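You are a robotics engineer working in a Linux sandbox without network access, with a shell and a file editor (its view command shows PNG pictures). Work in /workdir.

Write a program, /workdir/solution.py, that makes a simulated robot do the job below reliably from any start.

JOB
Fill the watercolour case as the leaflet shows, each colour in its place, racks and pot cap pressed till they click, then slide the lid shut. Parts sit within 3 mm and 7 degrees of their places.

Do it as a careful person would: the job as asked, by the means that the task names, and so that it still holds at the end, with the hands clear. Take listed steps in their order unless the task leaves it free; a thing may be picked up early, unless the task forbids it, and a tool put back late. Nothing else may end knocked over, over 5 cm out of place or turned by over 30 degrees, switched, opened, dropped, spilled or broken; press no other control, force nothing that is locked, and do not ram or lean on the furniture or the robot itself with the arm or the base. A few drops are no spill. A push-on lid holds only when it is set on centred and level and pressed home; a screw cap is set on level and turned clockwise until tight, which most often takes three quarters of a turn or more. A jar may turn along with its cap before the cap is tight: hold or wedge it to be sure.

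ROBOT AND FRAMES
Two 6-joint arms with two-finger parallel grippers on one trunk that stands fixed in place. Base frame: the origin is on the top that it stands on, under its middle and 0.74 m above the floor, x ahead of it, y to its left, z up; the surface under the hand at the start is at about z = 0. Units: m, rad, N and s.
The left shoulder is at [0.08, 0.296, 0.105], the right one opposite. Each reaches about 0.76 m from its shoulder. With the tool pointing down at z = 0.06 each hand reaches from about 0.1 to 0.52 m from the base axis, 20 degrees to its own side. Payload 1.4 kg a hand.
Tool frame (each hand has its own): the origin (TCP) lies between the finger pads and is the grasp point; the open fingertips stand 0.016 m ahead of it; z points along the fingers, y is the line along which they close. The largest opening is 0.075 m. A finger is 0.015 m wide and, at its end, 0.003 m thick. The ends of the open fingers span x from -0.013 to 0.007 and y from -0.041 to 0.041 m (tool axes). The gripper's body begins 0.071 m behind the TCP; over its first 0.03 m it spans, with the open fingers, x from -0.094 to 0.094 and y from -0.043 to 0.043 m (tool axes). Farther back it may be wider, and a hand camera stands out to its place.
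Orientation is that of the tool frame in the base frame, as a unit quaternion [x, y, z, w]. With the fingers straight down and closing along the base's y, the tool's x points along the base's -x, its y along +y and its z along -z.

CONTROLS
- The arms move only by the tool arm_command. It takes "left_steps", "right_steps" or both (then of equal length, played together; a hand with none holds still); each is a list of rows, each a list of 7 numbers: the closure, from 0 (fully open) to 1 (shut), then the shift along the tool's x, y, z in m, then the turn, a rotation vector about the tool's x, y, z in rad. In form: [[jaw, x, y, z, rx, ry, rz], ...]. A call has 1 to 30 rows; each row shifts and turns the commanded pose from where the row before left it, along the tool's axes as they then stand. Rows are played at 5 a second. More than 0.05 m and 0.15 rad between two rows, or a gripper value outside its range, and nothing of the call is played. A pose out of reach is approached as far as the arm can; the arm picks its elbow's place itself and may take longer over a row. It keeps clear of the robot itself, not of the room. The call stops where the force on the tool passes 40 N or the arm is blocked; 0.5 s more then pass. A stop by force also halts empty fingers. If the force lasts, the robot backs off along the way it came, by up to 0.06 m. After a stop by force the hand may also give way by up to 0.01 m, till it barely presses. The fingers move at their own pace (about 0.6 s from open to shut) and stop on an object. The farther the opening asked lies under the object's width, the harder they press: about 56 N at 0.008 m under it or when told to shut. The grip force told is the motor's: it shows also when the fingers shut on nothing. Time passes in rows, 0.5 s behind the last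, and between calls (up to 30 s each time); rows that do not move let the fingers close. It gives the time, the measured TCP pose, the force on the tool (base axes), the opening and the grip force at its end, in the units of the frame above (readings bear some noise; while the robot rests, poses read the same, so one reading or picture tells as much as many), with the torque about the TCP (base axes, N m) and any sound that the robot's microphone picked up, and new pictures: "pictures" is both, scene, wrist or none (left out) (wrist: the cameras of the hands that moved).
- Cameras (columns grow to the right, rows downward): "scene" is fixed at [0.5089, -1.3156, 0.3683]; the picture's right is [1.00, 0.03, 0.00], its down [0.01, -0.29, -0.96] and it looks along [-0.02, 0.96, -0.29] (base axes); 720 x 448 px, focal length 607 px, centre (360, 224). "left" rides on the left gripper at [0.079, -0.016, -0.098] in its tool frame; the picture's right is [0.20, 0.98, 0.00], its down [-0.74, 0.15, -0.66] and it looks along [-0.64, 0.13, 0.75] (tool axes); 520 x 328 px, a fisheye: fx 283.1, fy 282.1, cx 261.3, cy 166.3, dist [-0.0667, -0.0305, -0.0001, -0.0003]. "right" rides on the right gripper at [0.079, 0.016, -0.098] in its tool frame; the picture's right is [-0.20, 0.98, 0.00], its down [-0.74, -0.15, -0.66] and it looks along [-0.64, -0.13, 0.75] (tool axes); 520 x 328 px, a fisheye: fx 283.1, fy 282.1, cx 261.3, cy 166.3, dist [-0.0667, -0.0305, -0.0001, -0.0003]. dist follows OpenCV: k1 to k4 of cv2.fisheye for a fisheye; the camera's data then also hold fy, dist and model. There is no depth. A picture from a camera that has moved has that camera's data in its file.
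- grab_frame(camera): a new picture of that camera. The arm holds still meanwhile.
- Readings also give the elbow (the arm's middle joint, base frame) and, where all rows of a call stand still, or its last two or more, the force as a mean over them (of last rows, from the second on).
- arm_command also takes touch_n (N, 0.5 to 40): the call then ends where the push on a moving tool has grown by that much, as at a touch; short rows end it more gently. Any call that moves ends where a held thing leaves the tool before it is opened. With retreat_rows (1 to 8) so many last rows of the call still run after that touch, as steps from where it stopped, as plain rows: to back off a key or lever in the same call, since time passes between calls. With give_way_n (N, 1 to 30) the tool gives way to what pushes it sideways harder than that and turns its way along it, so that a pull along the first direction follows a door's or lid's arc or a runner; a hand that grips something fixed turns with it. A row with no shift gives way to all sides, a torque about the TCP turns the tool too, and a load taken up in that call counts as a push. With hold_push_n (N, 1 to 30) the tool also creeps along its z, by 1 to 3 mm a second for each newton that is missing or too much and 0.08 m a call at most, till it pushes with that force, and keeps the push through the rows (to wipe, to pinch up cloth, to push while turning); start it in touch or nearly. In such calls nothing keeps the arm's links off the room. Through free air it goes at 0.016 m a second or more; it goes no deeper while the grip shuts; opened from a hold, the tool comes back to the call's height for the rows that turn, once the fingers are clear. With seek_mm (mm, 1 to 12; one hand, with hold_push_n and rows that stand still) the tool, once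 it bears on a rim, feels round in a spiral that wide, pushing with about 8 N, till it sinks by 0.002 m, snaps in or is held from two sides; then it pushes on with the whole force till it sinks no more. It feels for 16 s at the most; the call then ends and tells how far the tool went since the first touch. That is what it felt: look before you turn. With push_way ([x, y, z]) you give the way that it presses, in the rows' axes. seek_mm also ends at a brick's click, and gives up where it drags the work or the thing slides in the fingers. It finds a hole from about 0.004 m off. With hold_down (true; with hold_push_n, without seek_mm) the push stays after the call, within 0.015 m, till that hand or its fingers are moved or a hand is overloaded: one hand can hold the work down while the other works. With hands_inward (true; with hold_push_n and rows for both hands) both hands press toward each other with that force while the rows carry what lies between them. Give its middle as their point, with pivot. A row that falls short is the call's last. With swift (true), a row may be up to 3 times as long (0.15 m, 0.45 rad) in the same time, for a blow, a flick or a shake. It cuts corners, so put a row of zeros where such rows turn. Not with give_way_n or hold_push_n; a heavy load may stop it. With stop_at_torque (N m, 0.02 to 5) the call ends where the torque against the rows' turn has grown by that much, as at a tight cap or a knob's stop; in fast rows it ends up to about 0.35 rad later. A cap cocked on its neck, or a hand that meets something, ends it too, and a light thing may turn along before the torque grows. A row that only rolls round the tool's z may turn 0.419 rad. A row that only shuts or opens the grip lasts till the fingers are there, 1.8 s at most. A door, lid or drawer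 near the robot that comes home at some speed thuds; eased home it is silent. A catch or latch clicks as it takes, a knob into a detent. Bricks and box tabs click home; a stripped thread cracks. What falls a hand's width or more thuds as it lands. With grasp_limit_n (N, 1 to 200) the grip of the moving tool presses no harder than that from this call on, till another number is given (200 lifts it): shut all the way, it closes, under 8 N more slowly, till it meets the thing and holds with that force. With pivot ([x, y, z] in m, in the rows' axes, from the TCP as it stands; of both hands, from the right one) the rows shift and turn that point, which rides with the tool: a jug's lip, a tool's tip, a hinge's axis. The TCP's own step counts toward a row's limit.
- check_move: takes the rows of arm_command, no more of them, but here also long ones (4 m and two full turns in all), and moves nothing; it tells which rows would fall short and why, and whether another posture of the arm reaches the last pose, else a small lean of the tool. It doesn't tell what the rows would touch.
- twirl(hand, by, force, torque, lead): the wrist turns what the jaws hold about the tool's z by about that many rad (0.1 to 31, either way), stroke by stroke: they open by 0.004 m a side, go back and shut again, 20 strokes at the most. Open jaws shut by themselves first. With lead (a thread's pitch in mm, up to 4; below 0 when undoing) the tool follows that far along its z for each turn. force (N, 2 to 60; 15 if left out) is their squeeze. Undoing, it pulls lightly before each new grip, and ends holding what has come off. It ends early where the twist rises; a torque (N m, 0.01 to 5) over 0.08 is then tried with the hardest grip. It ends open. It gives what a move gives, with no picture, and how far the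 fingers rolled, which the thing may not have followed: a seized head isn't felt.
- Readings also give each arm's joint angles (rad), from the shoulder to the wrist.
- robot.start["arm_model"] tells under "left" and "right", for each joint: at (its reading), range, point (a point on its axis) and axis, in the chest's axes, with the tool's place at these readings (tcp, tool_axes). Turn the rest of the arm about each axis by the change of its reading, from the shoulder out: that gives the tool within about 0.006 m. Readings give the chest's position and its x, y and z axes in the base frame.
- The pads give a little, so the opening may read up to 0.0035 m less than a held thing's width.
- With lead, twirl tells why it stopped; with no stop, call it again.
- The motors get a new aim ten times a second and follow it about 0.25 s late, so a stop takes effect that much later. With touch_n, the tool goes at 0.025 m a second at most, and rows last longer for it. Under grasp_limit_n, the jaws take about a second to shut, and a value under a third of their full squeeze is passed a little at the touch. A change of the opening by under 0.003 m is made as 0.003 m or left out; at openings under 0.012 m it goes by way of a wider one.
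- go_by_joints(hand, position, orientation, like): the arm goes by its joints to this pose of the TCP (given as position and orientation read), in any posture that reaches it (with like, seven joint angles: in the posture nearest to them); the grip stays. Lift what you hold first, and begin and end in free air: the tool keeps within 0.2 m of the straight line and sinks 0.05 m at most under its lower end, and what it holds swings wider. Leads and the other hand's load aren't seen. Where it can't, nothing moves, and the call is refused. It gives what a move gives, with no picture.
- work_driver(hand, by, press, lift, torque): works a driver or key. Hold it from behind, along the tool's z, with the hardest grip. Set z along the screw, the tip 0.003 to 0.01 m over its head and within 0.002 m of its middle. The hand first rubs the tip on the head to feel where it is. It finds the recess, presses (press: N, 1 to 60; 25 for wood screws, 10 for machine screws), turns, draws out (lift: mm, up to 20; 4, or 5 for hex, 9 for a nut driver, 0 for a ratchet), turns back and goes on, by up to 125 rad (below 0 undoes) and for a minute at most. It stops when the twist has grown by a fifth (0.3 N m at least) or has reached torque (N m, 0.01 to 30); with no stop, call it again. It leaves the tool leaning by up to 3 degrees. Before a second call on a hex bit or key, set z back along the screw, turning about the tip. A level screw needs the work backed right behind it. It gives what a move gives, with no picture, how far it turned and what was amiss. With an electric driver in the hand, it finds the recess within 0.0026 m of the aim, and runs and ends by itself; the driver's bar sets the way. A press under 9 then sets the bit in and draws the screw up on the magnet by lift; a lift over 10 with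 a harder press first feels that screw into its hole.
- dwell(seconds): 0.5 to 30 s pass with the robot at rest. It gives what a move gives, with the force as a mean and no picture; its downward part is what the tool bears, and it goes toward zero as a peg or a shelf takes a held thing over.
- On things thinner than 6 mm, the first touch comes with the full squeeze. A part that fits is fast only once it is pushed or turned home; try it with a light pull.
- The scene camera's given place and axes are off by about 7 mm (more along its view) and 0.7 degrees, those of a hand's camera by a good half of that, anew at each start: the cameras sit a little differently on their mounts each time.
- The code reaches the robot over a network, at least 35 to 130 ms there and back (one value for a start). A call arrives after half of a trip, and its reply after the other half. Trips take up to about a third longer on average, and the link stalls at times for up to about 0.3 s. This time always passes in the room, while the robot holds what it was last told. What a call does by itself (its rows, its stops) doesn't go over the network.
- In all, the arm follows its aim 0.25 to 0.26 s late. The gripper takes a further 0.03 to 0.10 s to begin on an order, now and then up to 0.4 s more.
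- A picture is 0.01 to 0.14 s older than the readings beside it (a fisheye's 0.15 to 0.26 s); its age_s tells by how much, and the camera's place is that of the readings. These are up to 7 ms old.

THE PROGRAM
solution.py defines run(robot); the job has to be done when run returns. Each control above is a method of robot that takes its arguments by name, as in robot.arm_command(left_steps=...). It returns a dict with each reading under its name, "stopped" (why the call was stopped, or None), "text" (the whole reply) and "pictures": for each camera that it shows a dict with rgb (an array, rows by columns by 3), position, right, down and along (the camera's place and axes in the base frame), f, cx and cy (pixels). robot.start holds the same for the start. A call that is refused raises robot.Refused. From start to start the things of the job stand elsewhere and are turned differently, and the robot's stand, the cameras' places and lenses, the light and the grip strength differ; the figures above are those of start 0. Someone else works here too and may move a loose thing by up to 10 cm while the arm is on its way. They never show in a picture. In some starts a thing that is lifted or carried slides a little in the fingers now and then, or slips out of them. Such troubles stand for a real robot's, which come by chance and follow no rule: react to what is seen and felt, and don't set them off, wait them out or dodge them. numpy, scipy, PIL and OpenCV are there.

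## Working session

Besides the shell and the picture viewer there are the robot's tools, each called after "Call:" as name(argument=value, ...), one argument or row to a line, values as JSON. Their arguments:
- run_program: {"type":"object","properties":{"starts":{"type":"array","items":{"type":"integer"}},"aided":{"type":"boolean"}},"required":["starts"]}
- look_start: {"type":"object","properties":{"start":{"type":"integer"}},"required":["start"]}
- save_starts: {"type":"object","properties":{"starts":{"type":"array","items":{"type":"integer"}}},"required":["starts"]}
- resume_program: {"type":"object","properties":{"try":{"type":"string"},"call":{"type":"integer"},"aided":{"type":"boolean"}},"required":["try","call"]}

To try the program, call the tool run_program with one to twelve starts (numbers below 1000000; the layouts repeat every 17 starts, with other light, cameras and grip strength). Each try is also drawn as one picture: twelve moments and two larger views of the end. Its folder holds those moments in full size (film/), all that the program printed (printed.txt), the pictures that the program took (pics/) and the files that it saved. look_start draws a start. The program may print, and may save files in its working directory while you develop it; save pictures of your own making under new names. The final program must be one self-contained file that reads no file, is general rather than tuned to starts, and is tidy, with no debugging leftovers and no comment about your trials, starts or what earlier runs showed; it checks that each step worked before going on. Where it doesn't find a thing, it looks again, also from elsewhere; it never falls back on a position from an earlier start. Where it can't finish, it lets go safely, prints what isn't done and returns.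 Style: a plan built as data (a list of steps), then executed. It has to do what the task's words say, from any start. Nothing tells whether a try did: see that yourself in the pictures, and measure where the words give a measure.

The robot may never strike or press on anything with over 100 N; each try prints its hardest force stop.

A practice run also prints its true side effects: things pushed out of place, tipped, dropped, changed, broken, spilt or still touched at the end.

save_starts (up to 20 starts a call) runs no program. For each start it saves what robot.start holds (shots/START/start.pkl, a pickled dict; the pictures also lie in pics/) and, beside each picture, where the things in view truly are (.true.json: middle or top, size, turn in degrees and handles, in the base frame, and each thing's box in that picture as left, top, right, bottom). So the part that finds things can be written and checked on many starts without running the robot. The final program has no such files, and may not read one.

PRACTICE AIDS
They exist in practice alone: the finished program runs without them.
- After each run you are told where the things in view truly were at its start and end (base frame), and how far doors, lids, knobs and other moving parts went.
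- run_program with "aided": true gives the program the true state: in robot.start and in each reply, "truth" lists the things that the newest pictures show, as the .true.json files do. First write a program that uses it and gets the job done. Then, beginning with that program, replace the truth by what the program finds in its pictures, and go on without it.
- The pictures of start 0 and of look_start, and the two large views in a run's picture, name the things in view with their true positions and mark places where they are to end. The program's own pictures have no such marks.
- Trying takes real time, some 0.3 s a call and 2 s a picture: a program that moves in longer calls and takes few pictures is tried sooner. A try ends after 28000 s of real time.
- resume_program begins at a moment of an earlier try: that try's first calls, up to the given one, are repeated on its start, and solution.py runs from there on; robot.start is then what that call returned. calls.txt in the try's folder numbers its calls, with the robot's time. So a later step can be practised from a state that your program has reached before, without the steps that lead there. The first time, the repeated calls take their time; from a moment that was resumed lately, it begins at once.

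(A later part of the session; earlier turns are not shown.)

```bash
cd /workdir && cat src/l_worker.py src/m_plan.py
```

```text
# ---------------------------------------------------------------- the steps of the job

NUDGE_HEIGHT = 0.030
ALIGNED_NOISE = np.diag([0.0003] * 3 + [0.03, 0.03, 0.01]) ** 2
AWKWARD = 2.5       # a part that costs more to take is dragged nearer first


@dataclass
class Step:
    name: str
    action: object          # the Worker's method that does the step
    kind: Kind = None
    way: object = None      # the Worker's method that leads the part in
    seat: tuple = None      # in the case, in mm
    rim: float = 0.0        # how far over the seat the edge lies that the part has to pass, in mm
    colour: str = None
    click: tuple = None     # where on the part to press it home, in mm
    leeway: tuple = (2.5, 2.5)      # how far beside and over its seat the part may seem to be once it is let go, in mm

    @property
    def T(self):
        return pose(MM * np.array(self.seat))


def entries(step):
    """The ways to lead a pan into its seat with one corner first, each as poses in the case, and their worth.

    The tilted part comes down beside its place till it touches, sweeps level till its low corner
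    meets the seat's corner, and sinks. The last pose is the one that the corner then has.
    """
    half, dip = step.kind.half, min(step.rim + 0.3, 3.8)
    ways, worths = [], []
    for x, y, offset in zip(*combinations((1, -1), (1, -1), (-7.5, -5, -2.5))):
        corner, side = half * (x, y, 0), unit(np.array([x, y, 0]))
        drop = 0.54 * MM * dip * np.cross(UP, corner / half ** 2)
        stations = ((offset, 22, 1), (offset, 4, 1), (offset, -dip - 2, 1), (2, -dip - 2, 1), (7, -dip - 3.5, 1),
                    (5.5, -dip - 5.5, 1), (1, -dip - 5, 0), (0, -dip, 1))
        ways.append([step.T @ pose(corner + MM * (a * side + (step.rim + z) * UP)) @ rot(lean * drop) @ pose(-corner)
                     for a, z, lean in stations])
        worths.append(-0.0008 * offset)
    return np.array(ways), np.array(worths)


class Worker(Handler):
    def __init__(self, robot):
        super().__init__(robot)
        self.done = {}      # by the name of each step that is done, the part that it seated

    def look_over(self, step):
        self.survey()

    def part_for(self, step):
        """The loose part that a step needs; a pan whose paint doesn't show will do till that is seen."""
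        for last_look in (False, True):
            parts = [part for part in self.room.parts if part.kind is step.kind and part.seat is None and part.colour in (step.colour, None)]
            if parts:
                return min(parts, key=lambda part: (part.colour != step.colour, norm(part.middle - self.room.case.middle)))
            if last_look:
                raise Trouble(f"the {step.name} was not found")
            self.search()

    def install(self, step):
        """Bring a part to its seat, or within easy reach if it has none, by way of drags and regrasps where needed."""
        room = self.room
        for _ in range(12):
            part, seat, fitters = self.part_for(step), None, self.hands
            if step.seat is None and remoteness(room, self.hands, part.kind, part.T) < 0.7:
                return part
            if step.seat is not None and part.colour == step.colour:
                fitters = [self.make_room()] if part.kind is LID_KIND else fitters
                seat = room.case.T @ step.T
            move = first_move(room, self.hands, part, seat, fitters)
            if (move is None or move.cost > AWKWARD) and self.bring_nearer(part):
                continue
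            if move is None:
                raise Trouble(f"the {step.name} is out of reach")
            note("==", step.name, move.arm.name, move.last, "cost %.1f r %.2f" % (move.cost, norm(part.middle - move.arm.root * (1, 1, 0))),
                 "tilt %.0f>%.0f" % (tilt_of(move.start @ move.grasp.T @ DOWN) / DEG, tilt_of(move.end @ move.grasp.shut @ DOWN) / DEG),
                 "w %.0f c %.1f" % (move.grasp.width / MM, move.grasp.cost))
            if not self.approach(part, move):
                continue
            self.take(part, move)
            if not move.last:
                self.put(part, move)
            elif self.insert(part, move, step):
                return part
        raise Trouble(f"the {step.name} could not be brought home")

    def insert(self, part, move, step):
        """Lead a held part into its seat; False if pictures from two sides then show it beside it."""
        arm, room = move.arm, self.room
        equal, arm.clicks = inv(room.case.T @ step.T) @ move.end, 0
        step.way(self, arm, step, equal, self.go(arm, hover(move.end @ inv(arm.hold))))
        views = [self.draw_back(arm)]
        if part.kind is LID_KIND:
            return True
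        views.append(self.look_round(arm, part.middle, views))
        if not self.sits(part, step.T @ equal, self.aligned(views), step.leeway):
            return False
        if step.click:
            self.press(arm, part.T @ inv(equal), step)
            note("PRESSED", truth(part.kind.name, np.array(step.seat) + part.kind.middle / MM))
        part.seat = step.T @ equal
        room.put_case(room.case.T)
        return True

    def aligned(self, views):
        """Views of the case, shifted so that they agree on its place."""
        views = [copy(view) for view in views if view is not None]
        for view, case in zip(views, [self.spot_case(view) for view in views]):
            view.T = self.room.case.T @ inv(case) @ view.T
        return views

    def sits(self, part, seat, views, leeway):
        """Whether aligned views show a part in its seat, or beside and over it by leeway mm at most."""
        kind, room = part.kind, self.room
        wanted, tops = room.case.T @ seat, kind.middle + kind.half * (UP + np.outer((1, -1), (kind is BRUSH_KIND, 0, 0)))
        found = max((examine(kind, wanted, views, spread, kind.upper_wire, ALIGNED_NOISE, hidden=room.behind_walls)
                     for spread in ((0.003, 0.003, 0.005, 0.1, 0.1, 0.1), (0.003, 0.003, 0.001, 0.01, 0.01, 0.04))),
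                    key=lambda found: found.score)
        off = apply(found.T, tops) - apply(wanted, tops)
        note("SITS", part.colour or kind.name, "%.2f" % found.score, np.r_[off.mean(0) @ room.case.T[:3, :3], between(wanted, found.T)[3:] @ room.case.T[:3, :3]], truth(kind.name, apply(seat, kind.middle) / MM))
        if found.score < 0.35:
            raise Trouble(f"the {kind.name} is not to be seen in its place")
        part.T = found.T
        return bool(np.all(np.c_[norm(off[:, :2]), off[:, 2]] < MM * np.array(leeway)))

    def seated_off(self, arm, step, equal):
        """By a picture, the nudge from a seat to the held part."""
        view = self.room.look(arm)
        self.spot_held(arm, view)
        with suppress(Trouble):
            self.spot_case(view, 0.003)
        off = between(np.eye(4), inv(self.room.case.T @ step.T) @ view.tool @ arm.hold @ inv(equal))
        note("OFF", off, arm.force, truth(step.kind.name, np.array(step.seat) + step.kind.middle / MM))
        return off

    def corner_in(self, arm, step, equal, view):
        """Draw a rack's low corner over the floor till it catches in the corner of its shallow recess, and lay the rack flat."""
        y = -np.sign(step.seat[1])
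        for x in (1, -1) * 3:
            self.spot_held(arm, view)
            seat, corner = self.spot_case(view) @ step.T, step.kind.half * (x, y, 0)

            def lead(station, lean, *forces, **options):
                """Bring the corner to a station, in mm toward the recess's corner, with forces that way."""
                T = pose(corner + MM * np.multiply(station, (x, y, 1))) @ rot(lean * DEG * np.array([-8 * y, 4 * x, 0])) @ pose(-corner)
                arm.glide(seat @ T @ equal @ inv(arm.hold), point=apply(arm.hold @ inv(equal), corner),
                          forces=np.multiply(forces or [NO_FORCE], (x, y, 1)) @ seat[:3, :3].T, **options)

            lead((-5, -7, 24), 1, still=0)
            lead((-5, -7, 6), 1, still=0)
            lead((-5, -7, 0), 1, NO_FORCE, (0, 0, -1), pace=0.003)
            lead((1, -6, 0), 1, (0.85, 0, -1), pace=0.002, still=0)
            lead((1, 1, 0), 1, (0.85, 0.85, -1), pace=0.002)
            lead((0.5, 0.5, 0), 0, (0.25, 0.25, -1.4), pace=0.004, still=2)
            if np.abs(self.seated_off(arm, step, equal)[:2]).max() < 0.0013:
                return self.let_go(arm, arm.grasp.width + 0.011)
            view = self.draw_back(arm)
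        raise Trouble(f"the {step.name} would not go in")

    def tilt_in(self, arm, step, equal, view):
        """Lead a pan into its cell with one corner first."""
        room, part, tried = self.room, arm.held, np.zeros(12)
        for attempt in range(4):
            self.spot_held(arm, view)
            case = self.spot_case(view)
            ways, worths = entries(step)
            ways = case @ ways @ equal @ inv(arm.hold)
            load = np.c_[apply(arm.hold, part.kind.rim), np.zeros(len(part.kind.rim))]
            boxes = [box for box in room.boxes([part]) if (box[0][2, 3] + MM * box[2][2]) > MM * (step.seat[2] + step.rim + 1.5)]
            q = inverse(arm.root, ways)
            gaps = [room.clearance(arm, q[:, [0, 1, 2, -1]], arm.gap, None, boxes).min(1) + 0.002,
                    room.low_gap(placed(ways[:, :3], load), boxes).min(1) - 0.0015]
            gaps = np.where(arm.slack(q).min(1) > 0.01, np.min(gaps, 0), -1)
            best = (np.minimum(gaps, 0.004) + 0.1 * gaps + worths - 0.0015 * tried).argmax()
            note("ways", best, "%.1f" % (gaps[best] / MM))
            if gaps[best] < -0.002:
                break
            way = ways[best, :-1]
            tried[best - best % 3:][:3] += 1
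            arm.glide(*way[:2], still=0)
            arm.glide(way[2], pace=0.006)
            arm.glide(*shift(z=between(way[2], arm.tool)[2] + 0.0003) @ way[3:5], pace=0.005)
            arm.glide(*way[5:], pace=0.008, still=2)
            off = self.seated_off(arm, step, equal)
            if norm(off[:2]) < 0.002 and off[2] < 0.004 + 0.001 * attempt:
                return self.let_go(arm, arm.grasp.width + 0.011)
            view = self.draw_back(arm)
        raise Trouble(f"the {step.name} would not go in")

    def nudge_in(self, arm, step, equal, view):
        """Set a round part down a little beside its seat, where it tips in, and sweep it home with one finger."""
        room, opening = self.room, arm.grasp.width + 0.008
        self.spot_held(arm, view)
        case = self.spot_case(view)
        tool = case @ step.T @ equal @ arm.grasp.shut
        bottom = tool @ arm.hold
        lowest = np.r_[bottom[:2, 3], apply(bottom, step.kind.rim)[:, 2].min()]
        down = pose(apply(case @ step.T, MM * step.rim * UP) - lowest) @ tool
        level_with = shift(z=apply(case, NUDGE_HEIGHT * UP)[2] - apply(down, TIP)[:, 2].min()) @ down
        sweeps = np.array([[pose(a * sign * tool[:3, 1]) @ T for a, T in ((-0.003, down), (-0.003, level_with), (0.0085, level_with))]
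                           for sign in (1, -1)])
        boxes = room.boxes([arm.held] + [part for part in room.parts if part.kind is POT_KIND and step.kind is CAP_KIND])
        gaps = room.clearance(arm, inverse(arm.root, sweeps), opening, None, boxes).min(1)
        note("sweeps", gaps / MM)
        down, start, end = sweeps[gaps.argmax()]
        arm.glide(hover(down, 0.025), shift(z=0.008) @ down, shift(z=-0.003) @ down, pace=0.008, still=2)
        note("down", between(down, arm.tool), truth(step.kind.name, np.array(step.seat) + step.kind.middle / MM))
        self.let_go(arm, opening)
        note("open", truth(step.kind.name, np.array(step.seat) + step.kind.middle / MM))
        arm.glide(start, end, shift(z=0.003) @ level_with, pace=0.005)

    def lay_in(self, arm, step, equal, view):
        """Lower the brush past the end wall, line it up over its forks and let it drop in."""
        forks = MM * np.array([[-69, 0, 0], [68, 0, 0]])
        self.spot_held(arm, view)
        seat = self.spot_case(view) @ step.T

        def tools(*stations):
            return [seat @ shift(MM * x, 0, MM * z) @ equal @ inv(arm.hold) for x, z in stations]

        arm.glide(*tools((6, 33), (6, 15)), still=2)
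        for attempt in range(8):
            seat = self.spot_case(self.room.look(arm)) @ step.T
            arm.glide(*tools((3, 12), (0, 6), (-2, 1)), pace=0.006, still=2)
            off = apply(inv(seat) @ arm.tool @ arm.hold @ inv(equal), forks) - forks
            note("lay", off.ravel() / MM, truth("brush", step.seat), arm.force)
            if np.abs(off[:, 1]).max() < 0.0015 + 0.0002 * attempt:
                break
            arm.glide(shift(z=0.01) @ arm.tool, still=2)
        else:
            raise Trouble("the brush would not line up with its forks")
        arm.glide(*tools((-9, 1)), pace=0.006)
        self.let_go(arm, arm.grasp.width + 0.008)

    def press(self, arm, T, step):
        """Press on a part at T with the shut fingers till it clicks."""
        room, point, arm.opening = self.room, apply(T, MM * np.array(step.click)), 0
        tools = pose(point) @ rot_z(heading(point - arm.root)) @ SLANTS
        tools = tools @ pose(-fingertip(tools))
        costs = tool_costs(room, arm, shift(z=0.003) @ tools, 0, room.boxes([part for part in room.parts if part.seat is None]))
        touch, before = tools[costs.argmin()], room.case.T
        touch = self.spot_case(self.go(arm, hover(touch))) @ inv(before) @ touch
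        arm.glide(hover(touch, 0.012), shift(z=-0.001) @ touch)
        for force in (6, 12, 17, 22, 28):
            if not arm.clicks:
                arm.push(-force * UP, pace=0.01, still=2)
                note("press", force, between(touch, arm.tool), arm.force, arm.reply.get("heard"))
        arm.push(NO_FORCE, pace=0.01)
        arm.glide(hover(touch), still=2)
        if not arm.clicks:
            raise Trouble("there was no click")

    def make_room(self):
        """Drag the case to where the lid can be slid in; gives the arm to slide it with."""
        def best_arm(place):
            return min(self.hands, key=lambda arm: entry_costs(arm, place))

        self.move_case(lambda places: np.min([entry_costs(arm, places) for arm in self.hands], 0),
                       lambda place, spare: lid_fits(self.room, best_arm(place), place, spare))
        return best_arm(self.room.case.T)

    def thread_in(self, arm, step, equal, view):
        """Feel one corner of the lid into its groove, swing the other in after it, and slide the lid half way."""
        room, lid = self.room, arm.held

        def tool_at(*station):
            return case @ lid_at(*station) @ inv(hold)

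        def lead(*stations, forces=(NO_FORCE,), **options):
            """Lead the lid through stations with forces in the case's axes; gives where its corner is, as lid_at counts."""
            arm.glide(*(tool_at(*station) for station in stations), point=apply(hold, LID_CORNER), forces=forces @ case[:3, :3].T, **options)
            corner = apply(inv(case) @ arm.tool @ hold, LID_CORNER) / MM - GROOVE[0] * UP
            note("lead", np.array(stations[-1][:3]), corner, truth("lid"), arm.force)
            return corner

        for _ in range(4):
            self.spot_held(arm, view)
            case, hold = room.case.T, arm.hold @ inv(equal)
            arm.glide(hover(tool_at(20)), pace=0.025, still=2)
            case = self.spot_case(room.look(arm))
            lead((116, LID[1], 22), pace=0.025, still=0)
            on_walls = lead((116, LID[1], 2, 0, 0, -2), forces=(NO_FORCE, -UP), pace=0.008, still=2)
            case = case @ shift(z=MM * (on_walls[2] + GROOVE[0] - CASE_HEIGHT))
            lead((116, LID[1], 18), (140, 56, 18, 8, 1))
            beside, bias = np.array([117, 60, 4.5, 8, 0.5]), np.zeros(5)
            for _ in range(4):
                miss = beside[:3] - lead(beside + bias + (4, -6, 6, 0, 0), beside + bias, pace=0.006)
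                if np.abs(miss).max() < 1.2:
                    break
                bias[:3] += miss
            lead(bias + (117, 65, 4.5, 8, 0.5), forces=(NO_FORCE, (0, 1.5, 0)), pace=0.003)
            lead(bias + (117, 66, -2, 8, 0.5), forces=((0, 1.5, 0), (0, 1.5, -1.2)), pace=0.001)
            lead(bias + (117, 69, 0, 3, 0.5), forces=((0, 1.5, -1),), pace=0.002)
            lead(bias + (114, 69, 0, 0, 0.3), forces=((0, 1, -0.5),), pace=0.001)
            x, y, z = lead(bias + (104, 69, 0, -1, 0.3), forces=((0, 1, -0.5),), pace=0.001)
            if x < 112 and abs(z) < 3:
                stations = [(ahead, y - 1, z + 0.5) for ahead in range(80, -41, -20)]
                able = arm.slack(inverse(arm.root, np.array([hover(tool_at(*station)) for station in stations]))) > 0.03
                x, y, z = lead(*stations[:max(1, np.cumprod(able).sum())], pace=0.01)
                rise = lead((x, y, z + 8), pace=0.004, still=2)[2] - lead((x, y, z - 2), pace=0.004, still=2)[2]
                note("RISE %.1f" % rise)
                if rise < 5:
                    lid.seat = lid_at(x) @ equal
                    return self.let_go(arm, arm.grasp.opening)
            lead((140, y - 2, z + 1), pace=0.008)
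            view = self.draw_back(arm)
        raise Trouble("the lid would not enter its grooves")

    def shut(self, step):
        """Slide the lid along its grooves till a picture shows it home."""
        room = self.room
        lid = next(part for part in room.parts if part.kind is LID_KIND)
        for _ in range(5):
            room.put_case(room.case.T)
            view = self.look_round(self.busy, lid.middle, []) or room.look(self.busy)
            seen = inv(self.spot_case(view)) @ self.spot(lid, view)
            short = seen[0, 3] - LID_SHUT[0, 3]
            note("LID", between(LID_SHUT, seen), truth("lid"))
            if abs(seen[1, 3]) > 0.005:
                raise Trouble("the lid is not in its grooves")
            lid.seat = shift(short) @ LID_SHUT @ rot_z(np.round(yaw_of(seen) / np.pi) * np.pi)
            if short < 0.0015:
                return lid
            room.put_case(room.case.T)
            path = shift(-np.linspace(0, short + 0.008, 3 + int(short / 0.012))) @ lid.seat
            end = inv(room.case.T) @ self.slide(lid, room.case.T @ path, 1.5)
            lid.seat[0, 3] = max(end[0, 3], LID_SHUT[0, 3])
            self.busy.glide(hover(self.busy.tool, 0.015), hover(self.busy.tool))
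        raise Trouble("the lid would not shut")

    def tidy(self, step):
        """Drag a board that has been moved back to where it stood."""
        for board, home in zip(self.room.boards, self.homes):
            def astray(poses):
                return 60 * norm(poses[..., :3, 3] - home[:3, 3]) + 6 * np.abs(wrap(yaw_of(poses) - yaw_of(home)))

            while astray(board.T) > 2:
                drag = best_drag(self.room, self.hands, board, astray)
                if drag is None or board.drags > 9:
                    raise Trouble("a board could not be put back")
                self.drag(drag)

    def rest(self, step):
        for arm in sorted(self.hands, key=lambda arm: arm is not self.busy):
            self.room.travel(arm, self.room.parked(arm))


# ---------------------------------------------------------------- the job, in the leaflet's order

PLAN = [
    Step("look over the bench", Worker.look_over),
    *(Step(f"{row} rack", Worker.install, RACK_KIND, Worker.corner_in, (*seat, 11), 2, click=(CELL_PITCH / 2, 0, RACK[2]))
      for row, seat in zip(("warm", "cool"), RACK_SEATS)),
    *(Step(f"{colour} pan", Worker.install, PAN_KIND, Worker.tilt_in,
           (RACK_SEATS[k // 5][0] + CELL_PITCH * (k % 5 - 2), RACK_SEATS[k // 5][1], 14), 7, colour)
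      for k, colour in enumerate(PAINTS)),
    *(Step(f"{which} well", Worker.install, WELL_KIND, Worker.nudge_in, (*seat, 12.4), 6)
      for which, seat in zip(("inner", "outer"), WELL_SEATS)),
    Step("pot", Worker.install, POT_KIND, Worker.nudge_in, (*POT_SEAT, 12.4), 6, leeway=(2.5, 4)),
    Step("pot cap", Worker.install, CAP_KIND, Worker.nudge_in, (*POT_SEAT, 29.4), 7, click=(0, 0, CAP[1]), leeway=(2.5, 5)),
    Step("brush", Worker.install, BRUSH_KIND, Worker.lay_in, (-41.3, 0, 31), 4, leeway=(5.5, 9)),
    Step("fetch the lid", Worker.install, LID_KIND),
    Step("put the boards back", Worker.tidy),
    Step("lid", Worker.install, LID_KIND, Worker.thread_in, (CASE_LENGTH + LID[0], 0, CASE_HEIGHT)),
    Step("shut the lid", Worker.shut),
    Step("take the hands away", Worker.rest),
]
TRIES = 7


def work(worker):
    """Do the first step that isn't done, over and over, till none is left or one has failed too often."""
    failures, troubled = Counter(), False
    while (steps := [step for step in PLAN if step.name not in worker.done]) and failures[steps[0].name] < TRIES:
        step = steps[0]
        try:
            if troubled:
                worker.recover()
            note("STEP", step.name, None if troubled else checkpoint(worker, "s%d" % PLAN.index(step)))
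            worker.done[step.name], troubled = step.action(worker, step), False
        except Exception as trouble:
            note("EXC", "" if isinstance(trouble, Trouble) else traceback.format_exc(limit=-3))
            print(f"{step.name}: {trouble}")
            note("TROUBLE", step.name, trouble, checkpoint(worker, "t%d" % sum(failures.values())))
            failures[step.name] += 1
            troubled = True
    return steps


def run(robot):
    worker = Worker(robot)
    left = work(worker)
    print("Not done: " + ", ".join(step.name for step in left) if left else "The case is filled and shut.")
```

```bash
cd /workdir && cat src/j_grasps.py src/j_slides.py
```

```text
# ---------------------------------------------------------------- choosing grasps

HOVER, SPARE = 0.055, 0.014
TIP = MM * np.array([[-6, 0, 16], [7, 0, 16]])      # the corners of a fingertip, in the tool frame


@dataclass(eq=False)
class Grasp:
    T: np.ndarray       # the tool in the part's frame as it takes hold
    shut: np.ndarray    # the same once the fingers have shut and lined the part up
    opening: float
    width: float
    cost: float         # of taking the part so
    fitting: float      # the cost of leading it into its seat so


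def across(centre, lever, width, swings, turn=np.eye(4), most=30, skews=(0,), cost=0.0, floor=-np.inf):
    """Grasps that close along the y axis of turn, swung about it from straight down and skewed; in mm and degrees."""
    poses = turn @ rot_y(np.multiply(swings, DEG)) @ DOWN
    poses[:, :3, 3] = MM * (centre - poses[:, :3, 2] * lever)
    grasps = []
    for T, swing in zip(poses @ pose(-PAD), swings):
        T[2, 3] += max(0, MM * floor - apply(T, TIP)[:, 2].min())
        for skew in skews if abs(swing) < 55 else (0,):
            askew = pose(MM * np.array(centre)) @ rot_z(skew * DEG) @ pose(-MM * np.array(centre))
            grasps.append(Grasp(askew @ T, T, MM * (width + 0.2 * abs(skew)) + SPARE, MM * width,
                                cost + abs(skew) / 20, (swing / 15) ** 2 if abs(swing) <= most else np.inf))
    return grasps


def by_the_rim(radius, height, wall):
    """Slanting grasps of a cup's near wall, for one that is too far away to be taken across."""
    grasps = []
    for tilt, end in zip(*combinations(np.array([35, 45, 52, 58, 66, 74]) * DEG, HALF_TURN)):
        opening = height * np.sin(tilt) + 6
        T = shift(0, -MM * radius, 0.006) @ rot_x(tilt) @ shift(0, MM * opening / 2, 0.016)
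        shut = shift(0, MM * (wall / 2 - radius), MM * 0.4 * height + 0.016)
        grasps.append(Grasp(T @ rot_z(end) @ DOWN, shut @ rot_z(end) @ DOWN, MM * opening, MM * wall, 2, np.inf))
    return grasps


ROUND_ABOUT, FROM_ABOVE, ASKEW = np.arange(-180, 180, 7.5), np.arange(-52.5, 53, 7.5), (0, -12, 12)
GRASPS = {
    "pan": across((0, 0, 7), (5, 9, 4), 30, ROUND_ABOUT, skews=ASKEW) + across((0, 0, 7), (5, 9, 2), 20, ROUND_ABOUT, rot_z(np.pi / 2), -1),
    "rack": across((0, 0, 5), (0, 0, 2.5), 37, FROM_ABOVE, skews=ASKEW, floor=1.5),
    "well": across((0, 0, 8.5), (0, 0, 5), 32, ROUND_ABOUT) + by_the_rim(16, 17, 2.5),
    "pot": across((0, 0, 12), (0, 0, 6), 38, ROUND_ABOUT) + by_the_rim(19, 24, 1.5),
    "cap": across((0, 0, 4.5), (0, 0, 1), 43, FROM_ABOVE, floor=1.2),
    "brush": [grasp for end in HALF_TURN for x in (0, -25, 25, -70)
              for grasp in across((x, 0, 0), (0, 0, 0), 9, FROM_ABOVE, rot_z(end), 30 if abs(x) < 30 else -1, cost=abs(x) / 50, floor=-3.7)],
    "lid": across((0, 0, 12), (0, 0, 1), 14, FROM_ABOVE, most=23, skews=ASKEW, floor=6),
    "case": [grasp for end in HALF_TURN
             for centre, width, yaw in [((x, y, 37), 10, 0) for x in (-90, -45, 0, 45, 90) for y in (70, -70)] + [((-124, 0, 37), 8, np.pi / 2)]
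             for grasp in across(centre, (0, 0, 0), width, (0, -15, 15, -30, 30), rot_z(yaw + end), cost=abs(centre[0]) / 100)],
}


def hover(T, height=HOVER):
    """The pose that a tool pose is approached from."""
    return pose(height * unit(UP - T[..., :3, 2])) @ T


def tool_costs(room, arm, tools, opening, boxes, leeway=0.02):
    """How awkward it is to bring the tool to each pose from its hover; infinite where that can't be done."""
    q = inverse(arm.root, np.array([tools, hover(tools, HOVER / 3), hover(tools)]))
    slack, tilt = arm.slack(q).min(0), tilt_of(tools @ DOWN)
    costs, able = np.full(slack.shape, np.inf), (slack > leeway) & (tilt < 65 * DEG)
    if able.any():
        gaps = room.clearance(arm, q[:, able], opening, None, boxes, planning=True)
        gaps = np.minimum(gaps[0] + 0.002, gaps[1:].min(0))
        costs[able] = np.where(gaps > 0.002, ramp(gaps, 0.006, 0.002), np.inf)
    for T in room.mishaps:
        costs += 1.5 * ramp(norm(tools[..., :3, 3] - T[:3, 3]), 0.12, 0.07) * ramp(norm(norm(tools[..., :3, :3] - T[:3, :3])), 0.6, 0.15)
    return costs + (tilt / (45 * DEG)) ** 2 + 0.6 * ramp(slack, 0.25, 0.02) + 0.03 * np.nan_to_num(np.abs(q[0, ..., 4:]) @ (3, 1))


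def grasp_costs(room, arm, part, T, boxes, taking, seating=False):
    """For each grasp of a part at T, how awkward it is and which of the part's equal poses goes best with it."""
    grasps = GRASPS[part.kind.name]
    openings = np.array([grasp.opening - 0.004 * seating for grasp in grasps])
    tools = (T @ part.kind.symmetry) @ np.array([grasp.T if taking else grasp.shut for grasp in grasps])[:, None]
    costs = np.zeros(tools.shape[:2]) + np.array([grasp.cost for grasp in grasps])[:, None] * taking
    for opening in np.unique(openings):
        costs[openings == opening] += tool_costs(room, arm, tools[openings == opening], opening, boxes, 0.14 if seating else 0.02)
    if seating:
        eyes = apply(tools, arm.mount[:3, 3]).reshape(-1, 3)
        costs += 0.7 * room.behind_walls(eyes, apply(T, 2 * part.kind.middle)).reshape(costs.shape)
    return costs.min(1), costs.argmin(1)


def uneven(room, kind, poses):
    """Whether a part at each pose would lie on or by the edge of a board."""
    rim = kind.rim[::4]
    return np.ptp(room.ground(apply(poses, rim + 0.008 * unit(rim * (1, 1, 0)))), axis=-1) > 0


def free_places(room, part, arms):
    """A few level poses on even ground, clear of other things, that the arms reach with ease."""
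    kind, points = part.kind, bench_points(room)
    points[:, 2] = room.ground(points)
    boxes = [(T, np.subtract(low, high[2] / 2), np.add(high, high[2] / 2)) for T, low, high in room.boxes([part]) if high[2] > BOARD_HEIGHT]
    reaches = np.array([norm(points[:, :2] - arm.root[:2]) for arm in arms])
    places = []
    for arm, reach in zip(arms, reaches):
        for yaw in [0] if kind.round else np.arange(0, (2 if kind is BRUSH_KIND else 1) * np.pi, np.pi / 4):
            poses = pose(points) @ rot_z(heading(points - arm.root) + yaw)
            gaps = room.plan_gap(poses, kind.rim, boxes)
            costs = np.where(gaps > 0.008, 3 * ramp(gaps, 0.04, 0.005), np.inf) + 3 * uneven(room, kind, poses)
            for off in (reach - 0.3, reach - 0.42, np.abs(reaches - 0.33).max(0)):
                best = (costs + 8 * np.abs(off) + norm(points - part.middle)).argmin()
                places += [poses[best]] * bool(np.isfinite(costs[best]))
                costs = costs + ramp(norm(points - points[best]), 0.1, 0.03)
    return places


@dataclass
class Move:
    arm: Arm
    grasp: Grasp
    start: np.ndarray       # of the part's equal poses at either end, those that the grasp goes with
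    end: np.ndarray
    cost: float = 0.0       # of taking the part
    last: bool = False      # whether it ends in the seat


def first_move(room, arms, part, seat, fitters=()):
    """The first of the easiest moves, with regrasps where needed, by which one of the fitters seats a part.

    Without a seat the part is to stand upright anywhere. None if there are no such moves.
    """
    kind, grasps = part.kind, GRASPS[part.kind.name]

    def options(T, taking, skip=(), seating=False):
        boxes = room.boxes([part, *skip])
        return [T, *map(np.array, zip(*(grasp_costs(room, arm, part, T, boxes, taking, seating) for arm in arms)))]

    def price(a, b):
        return 1.5 + (a[1] + b[1]).min()

    here, goals = options(part.T, True), []
    if any(arm.held is part for arm in arms):
        here[1] = np.where([[arm.held is part and arm.grasp is grasp for grasp in grasps] for arm in arms], 0, np.inf)
    if seat is not None:
        beneath = [other for other in room.parts if other.seat is not None and other.kind in (RACK_KIND, POT_KIND)
                   and norm((other.T - seat)[:2, 3]) < other.kind.half.max()]
        goals = [options(seat, False, beneath, True)]
        goals[0][1] = 2 * goals[0][1] + [[grasp.fitting if arm in fitters else np.inf for grasp in grasps] for arm in arms]
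    ways = [(price(here, goal), goal) for goal in goals]
    if np.isfinite(here[1]).any() and min([cost for cost, _ in ways], default=np.inf) > 3.5:
        places = free_places(room, part, arms)
        stands = [options(room.settled(kind, place @ kind.rests[0]), False) for place in places]
        onward = [min((price(options(stand[0], True), goal) for goal in goals), default=0) for stand in stands]
        ways += [(price(here, stand) + cost, stand) for stand, cost in zip(stands, onward)]
        if not any(np.isfinite(cost) for cost, _ in ways):
            sides = [options(place @ rot_z(end) @ rest, False) for place in places for end in HALF_TURN for rest in kind.rests[1:2]]
            ways += [(price(here, side) + min(price(side, stand) + cost for stand, cost in zip(stands, onward)), side)
                     for side in stands + sides]
    cost, there = min(ways, key=lambda way: way[0], default=(np.inf, None))
    if not np.isfinite(cost):
        return None
    best = np.unravel_index((here[1] + there[1]).argmin(), here[1].shape)
    start, end = (T @ kind.symmetry[which[best]] for T, _, which in (here, there))
    return Move(arms[best[0]], grasps[best[1]], start, end, here[1][best], any(there is goal for goal in goals))


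def farthest_move(room, arms, part, path):
    """The move that slides a thing farthest along a path of poses, and the poses that it takes it through."""
    grasps, options = [grasp for grasp in GRASPS[part.kind.name] if np.array_equal(grasp.T, grasp.shut)], []
    for arm in arms:
        for poses in path @ part.kind.symmetry[:, None]:
            tools = poses[:, None] @ np.array([grasp.T for grasp in grasps])
            costs = tool_costs(room, arm, tools[0], grasps[0].opening, room.boxes([part]))
            able = np.isfinite(tool_costs(room, arm, tools, grasps[0].opening, []))
            for grasp, cost, count, T in zip(grasps, costs, np.cumprod(able, 0).sum(0), tools[0]):
                options.append((cost + grasp.cost + 3 * norm(T[:3, 3] - arm.root) - count, arm, grasp, poses[:count]))
    cost, arm, grasp, poses = min(options, key=lambda option: option[0])
    if not np.isfinite(cost) or len(poses) < 2:
        raise Trouble(f"the {part.kind.name} is out of reach")
    return Move(arm, grasp, poses[0], poses[-1]), poses


# ---------------------------------------------------------------- dragging with a fingertip

SLANTS = np.array([rot_y(-pitch) @ rot_x(side) @ DOWN @ rot_z(roll) for pitch, side, roll in zip(*combinations(
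    np.array([-60, -45, -30, -15, 0, 15, 30, 40, 50, 56, 62]) * DEG, np.array([0, -20, 20]) * DEG,
    np.array([0, -45, 45, -90, 90, -110, 110]) * DEG))])


def fingertip(tools):
    """The point of the shut fingers that touches first, in the tool frame."""
    corners = np.vstack([TIP + (0, side, 0) for side in (0.002, -0.002)])
    weights = np.exp(-(tools[..., 2, :3] @ corners.T) / 0.002)
    return weights @ corners / weights.sum(-1, keepdims=True)


@dataclass
class Drag:
    arm: Arm
    part: Part
    tool: np.ndarray        # as the fingertip touches
    way: np.ndarray
    gain: float


def dragged(part, points, ways):
    """Where a thing gets to when points of it are drawn along ways: it trails behind them."""
    levers = (points - part.middle)[..., :2]
    askew = wrap(heading(ways) - heading(levers))
    rate = norm(levers) / (norm(levers) ** 2 + (0.6 * norm(part.kind.half[:2])) ** 2)
    turn = askew - 2 * np.arctan(np.tan(askew / 2) * np.exp(-rate * norm(ways)))
    return pose(points + ways) @ rot_z(turn) @ pose(-points) @ part.T


def remoteness(room, arms, kind, poses):
    """About how hard a part is to take at each pose: too far, askew out there, by the robot's foot or on an edge."""
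    middles, costs = apply(poses, kind.middle), []
    for arm in arms:
        out = (middles - arm.root)[..., :2]
        askew = np.sin(yaw_of(poses) - heading(out)) * (not kind.round)
        costs.append((np.maximum(norm(out) - 0.4, 0) / 0.15) ** 2 + 3 * ramp(norm(out), 0.5, 0.68) * askew ** 2)
    near = [box_distance((middles - arm.root)[..., :2], -FOOT[:2], FOOT[:2]) for arm in room.arms] + [norm(middles[..., :2]) - 0.06]
    return np.min(costs, 0) + 3 * ramp(np.min(near, 0), 0.1, 0) + 0.8 * uneven(room, kind, poses) * (kind is not LID_KIND)


def best_drag(room, arms, part, cost_of):
    """The drag of a thing that lowers the cost of its pose most; None if there is none."""
    kind, underside = part.kind, apply(part.T, part.kind.corners)[:, 2].min()
    spots = np.c_[(*combinations(*(around(max(half - 0.015, 0), 0.04) for half in kind.half[:2]), kind.middle[2] + kind.half[2]),)]
    points = apply(part.T, spots)
    ways = apply(rot_z(np.arange(16) * np.pi / 8), np.outer(np.arange(1, 9), (0.012, 0, 0)))
    poses = dragged(part, points[:, None, None], ways)
    in_the_way = [(T, low, high) for T, low, high in room.boxes([part]) if T[2, 3] + MM * high[2] > underside + 0.002
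                  and box_distance(apply(inv(T) @ part.T, kind.surface)[:, :2], MM * np.array(low[:2]), MM * np.array(high[:2])).min() > 0]
    gaps = room.plan_gap(np.concatenate([[part.T], poses.reshape(-1, 4, 4)]), kind.rim[:len(kind.rim) // 2:2], in_the_way)
    free = np.cumprod(gaps[1:].reshape(poses.shape[:3]) > min(gaps[0] - 0.001, 0.004), -1) > 0
    gains = cost_of(part.T) - cost_of(poses) - 2 * norm(ways) - 3 * norm(spots[:, None, None, :2])
    gains = np.where(free, gains + 12 * (np.minimum(gaps[1:], 0.025).reshape(free.shape) - min(gaps[0], 0.025)), -np.inf)
    boxes = room.boxes([part]) + [(part.T, *box) for box in kind.boxes[1:]]

    @cache
    def touches(arm, spot):
        tools = rot_z(heading(points[spot] - arm.root)) @ SLANTS
        tools = pose(points[spot]) @ tools @ pose(-fingertip(tools))
        costs = tool_costs(room, arm, shift(z=0.003) @ tools, 0, boxes)
        return tools[np.isfinite(costs)], costs[np.isfinite(costs)]

    best = None
    for index in zip(*np.unravel_index(np.argsort(-gains, None), gains.shape)):
        if gains[index] < max(0.3, best.gain + 0.2 if best else 0):
            break
        for arm in arms:
            tools, costs = touches(arm, index[0])
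            if len(tools):
                ends = pose(ways[index[1:]] * np.array([[0.5], [1]]) + 0.003 * UP)[:, None] @ tools
                costs = 0.1 * (costs + tool_costs(room, arm, ends, 0, boxes).max(0))
                if gains[index] - costs.min() > (best.gain if best else 0):
                    best = Drag(arm, part, tools[costs.argmin()], ways[index[1:]], gains[index] - costs.min())
    return best


# ---------------------------------------------------------------- making room for the lid

CASE_RIM = loop(rectangle(CASE_LENGTH, CASE_WIDTH, 0), ANY, 12)[:, :3]
LID_SHUT = shift(MM * (LID[0] - INNER_LENGTH), 0, MM * GROOVE[0])
LID_CORNER = MM * np.array([-LID[0], LID[1], 0])


def lid_at(x, y=LID[1], z=0.0, yaw=0.0, roll=0.0, pitch=0.0):
    """The lid in the case's frame, by the leading corner on the warm side: mm, from the grooves' floor, and degrees."""
    return shift(MM * x, MM * y, MM * (GROOVE[0] + z)) @ rot_z(yaw * DEG) @ rot_y(pitch * DEG) @ rot_x(-roll * DEG) @ pose(-LID_CORNER)


def entry_costs(arm, poses):
    """How awkward it is to slide the lid in with the case at each pose; best is straight away from the arm's base."""
    out = (apply(poses, lid_at(CASE_LENGTH)[:3, 3]) - arm.root)[..., :2]
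    askew = np.abs(wrap(heading(-out) - yaw_of(poses)))
    return np.interp(askew / DEG, (10, 35, 60, 90, 180), (0, 1.5, 4, 6, 7)) + ((norm(out) - 0.27) / 0.12) ** 2


def lid_fits(room, arm, case, spare):
    """Whether an arm can take the lid half way into the case at a pose with one grasp, and home with another."""
    grasps = [grasp for grasp in GRASPS["lid"] if not grasp.cost]
    lids = case @ np.array([lid_at(x) for x in (CASE_LENGTH + 15, 0, -INNER_LENGTH - 10)])
    if room.plan_gap(lids[:1], CASE_RIM, [])[0] < 0.008 + 0.015 * spare:
        return False
    tools = (lids[:, None] @ LID_KIND.symmetry)[:, :, None] @ np.array([grasp.T for grasp in grasps])
    costs = tool_costs(room, arm, tools, 0.03, [])
    return np.min(costs[0] + costs[1] + [grasp.fitting for grasp in grasps]) < 4 - spare and costs[2].min() < 2.4 - 0.6 * spare


def slide(*poses):
    """Level poses in small steps through some others."""
    path = [poses[0]]
    for a, b in zip(poses, poses[1:]):
        step = between(a, b)
        path += [nudge(a, share * step) for share in np.linspace(0, 1, 2 + int(norm(step[:3]) / 0.012 + abs(step[5]) / 0.09))[1:]]


def case_path(room, cost_of, suits):
    """A free way for the case to the suitable place that costs least, the way included; None if it stands there."""
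    boxes = [(thing.T, *thing.kind.boxes[0]) for thing in room.boards + room.parts if thing.seat is None]
    start = inv(room.bench) @ room.case.T
    x, y, yaws = start[0, 3] + around(0.39, 0.015), start[1, 3] + around(0.6, 0.015), yaw_of(start) + np.arange(48) * 7.5 * DEG
    places = room.bench @ flat(*combinations(x, y, yaws))
    grid = np.arange(len(places)).reshape(len(x), len(y), len(yaws))
    first, gaps = grid[len(x) // 2, len(y) // 2, 0], room.plan_gap(places, CASE_RIM, boxes)
    free = gaps > min(gaps[first] - 0.002, 0.005)
    pairs = [(grid[:-1], grid[1:]), (grid[:, :-1], grid[:, 1:]), (grid, np.roll(grid, 1, 2))]
    a, b = np.hstack([np.reshape(pair, (2, -1)) for pair in pairs])
    a, b = a[free[a] & free[b]], b[free[a] & free[b]]
    lengths = 0.045 * (1 + ramp(np.minimum(gaps[a], gaps[b]), 0.02, 0))
    efforts, before = dijkstra(csr_matrix((lengths, (a, b)), (grid.size,) * 2), False, first, True)
    goals = np.flatnonzero(np.isfinite(efforts) & ((gaps > 0.012) | (efforts == 0)))
    costs = cost_of(places[goals]) + efforts[goals] + 1.5 * (goals != first)
    goal = next((goal for spare in (1, 0) for goal in goals[np.argsort(costs)] if suits(places[goal], spare * (goal != first))), None)
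    if goal is None:
        raise Trouble("there is no room for the lid")
    note("case goal", "%.1f" % cost_of(places[[goal]])[0], between(room.bench, places[goal]))
    nodes, corners = [goal], [goal]
    while nodes[-1] != first:
        nodes.append(before[nodes[-1]])
    for k, node in enumerate(nodes[2:], 2):
        if room.plan_gap(slide(places[corners[-1]], places[node]), CASE_RIM, boxes).min() < min(gaps[nodes].min(), 0.012) - 0.001:
            corners.append(nodes[k - 1])
    return slide(*places[[first] + corners[::-1]]) if goal != first else None
```

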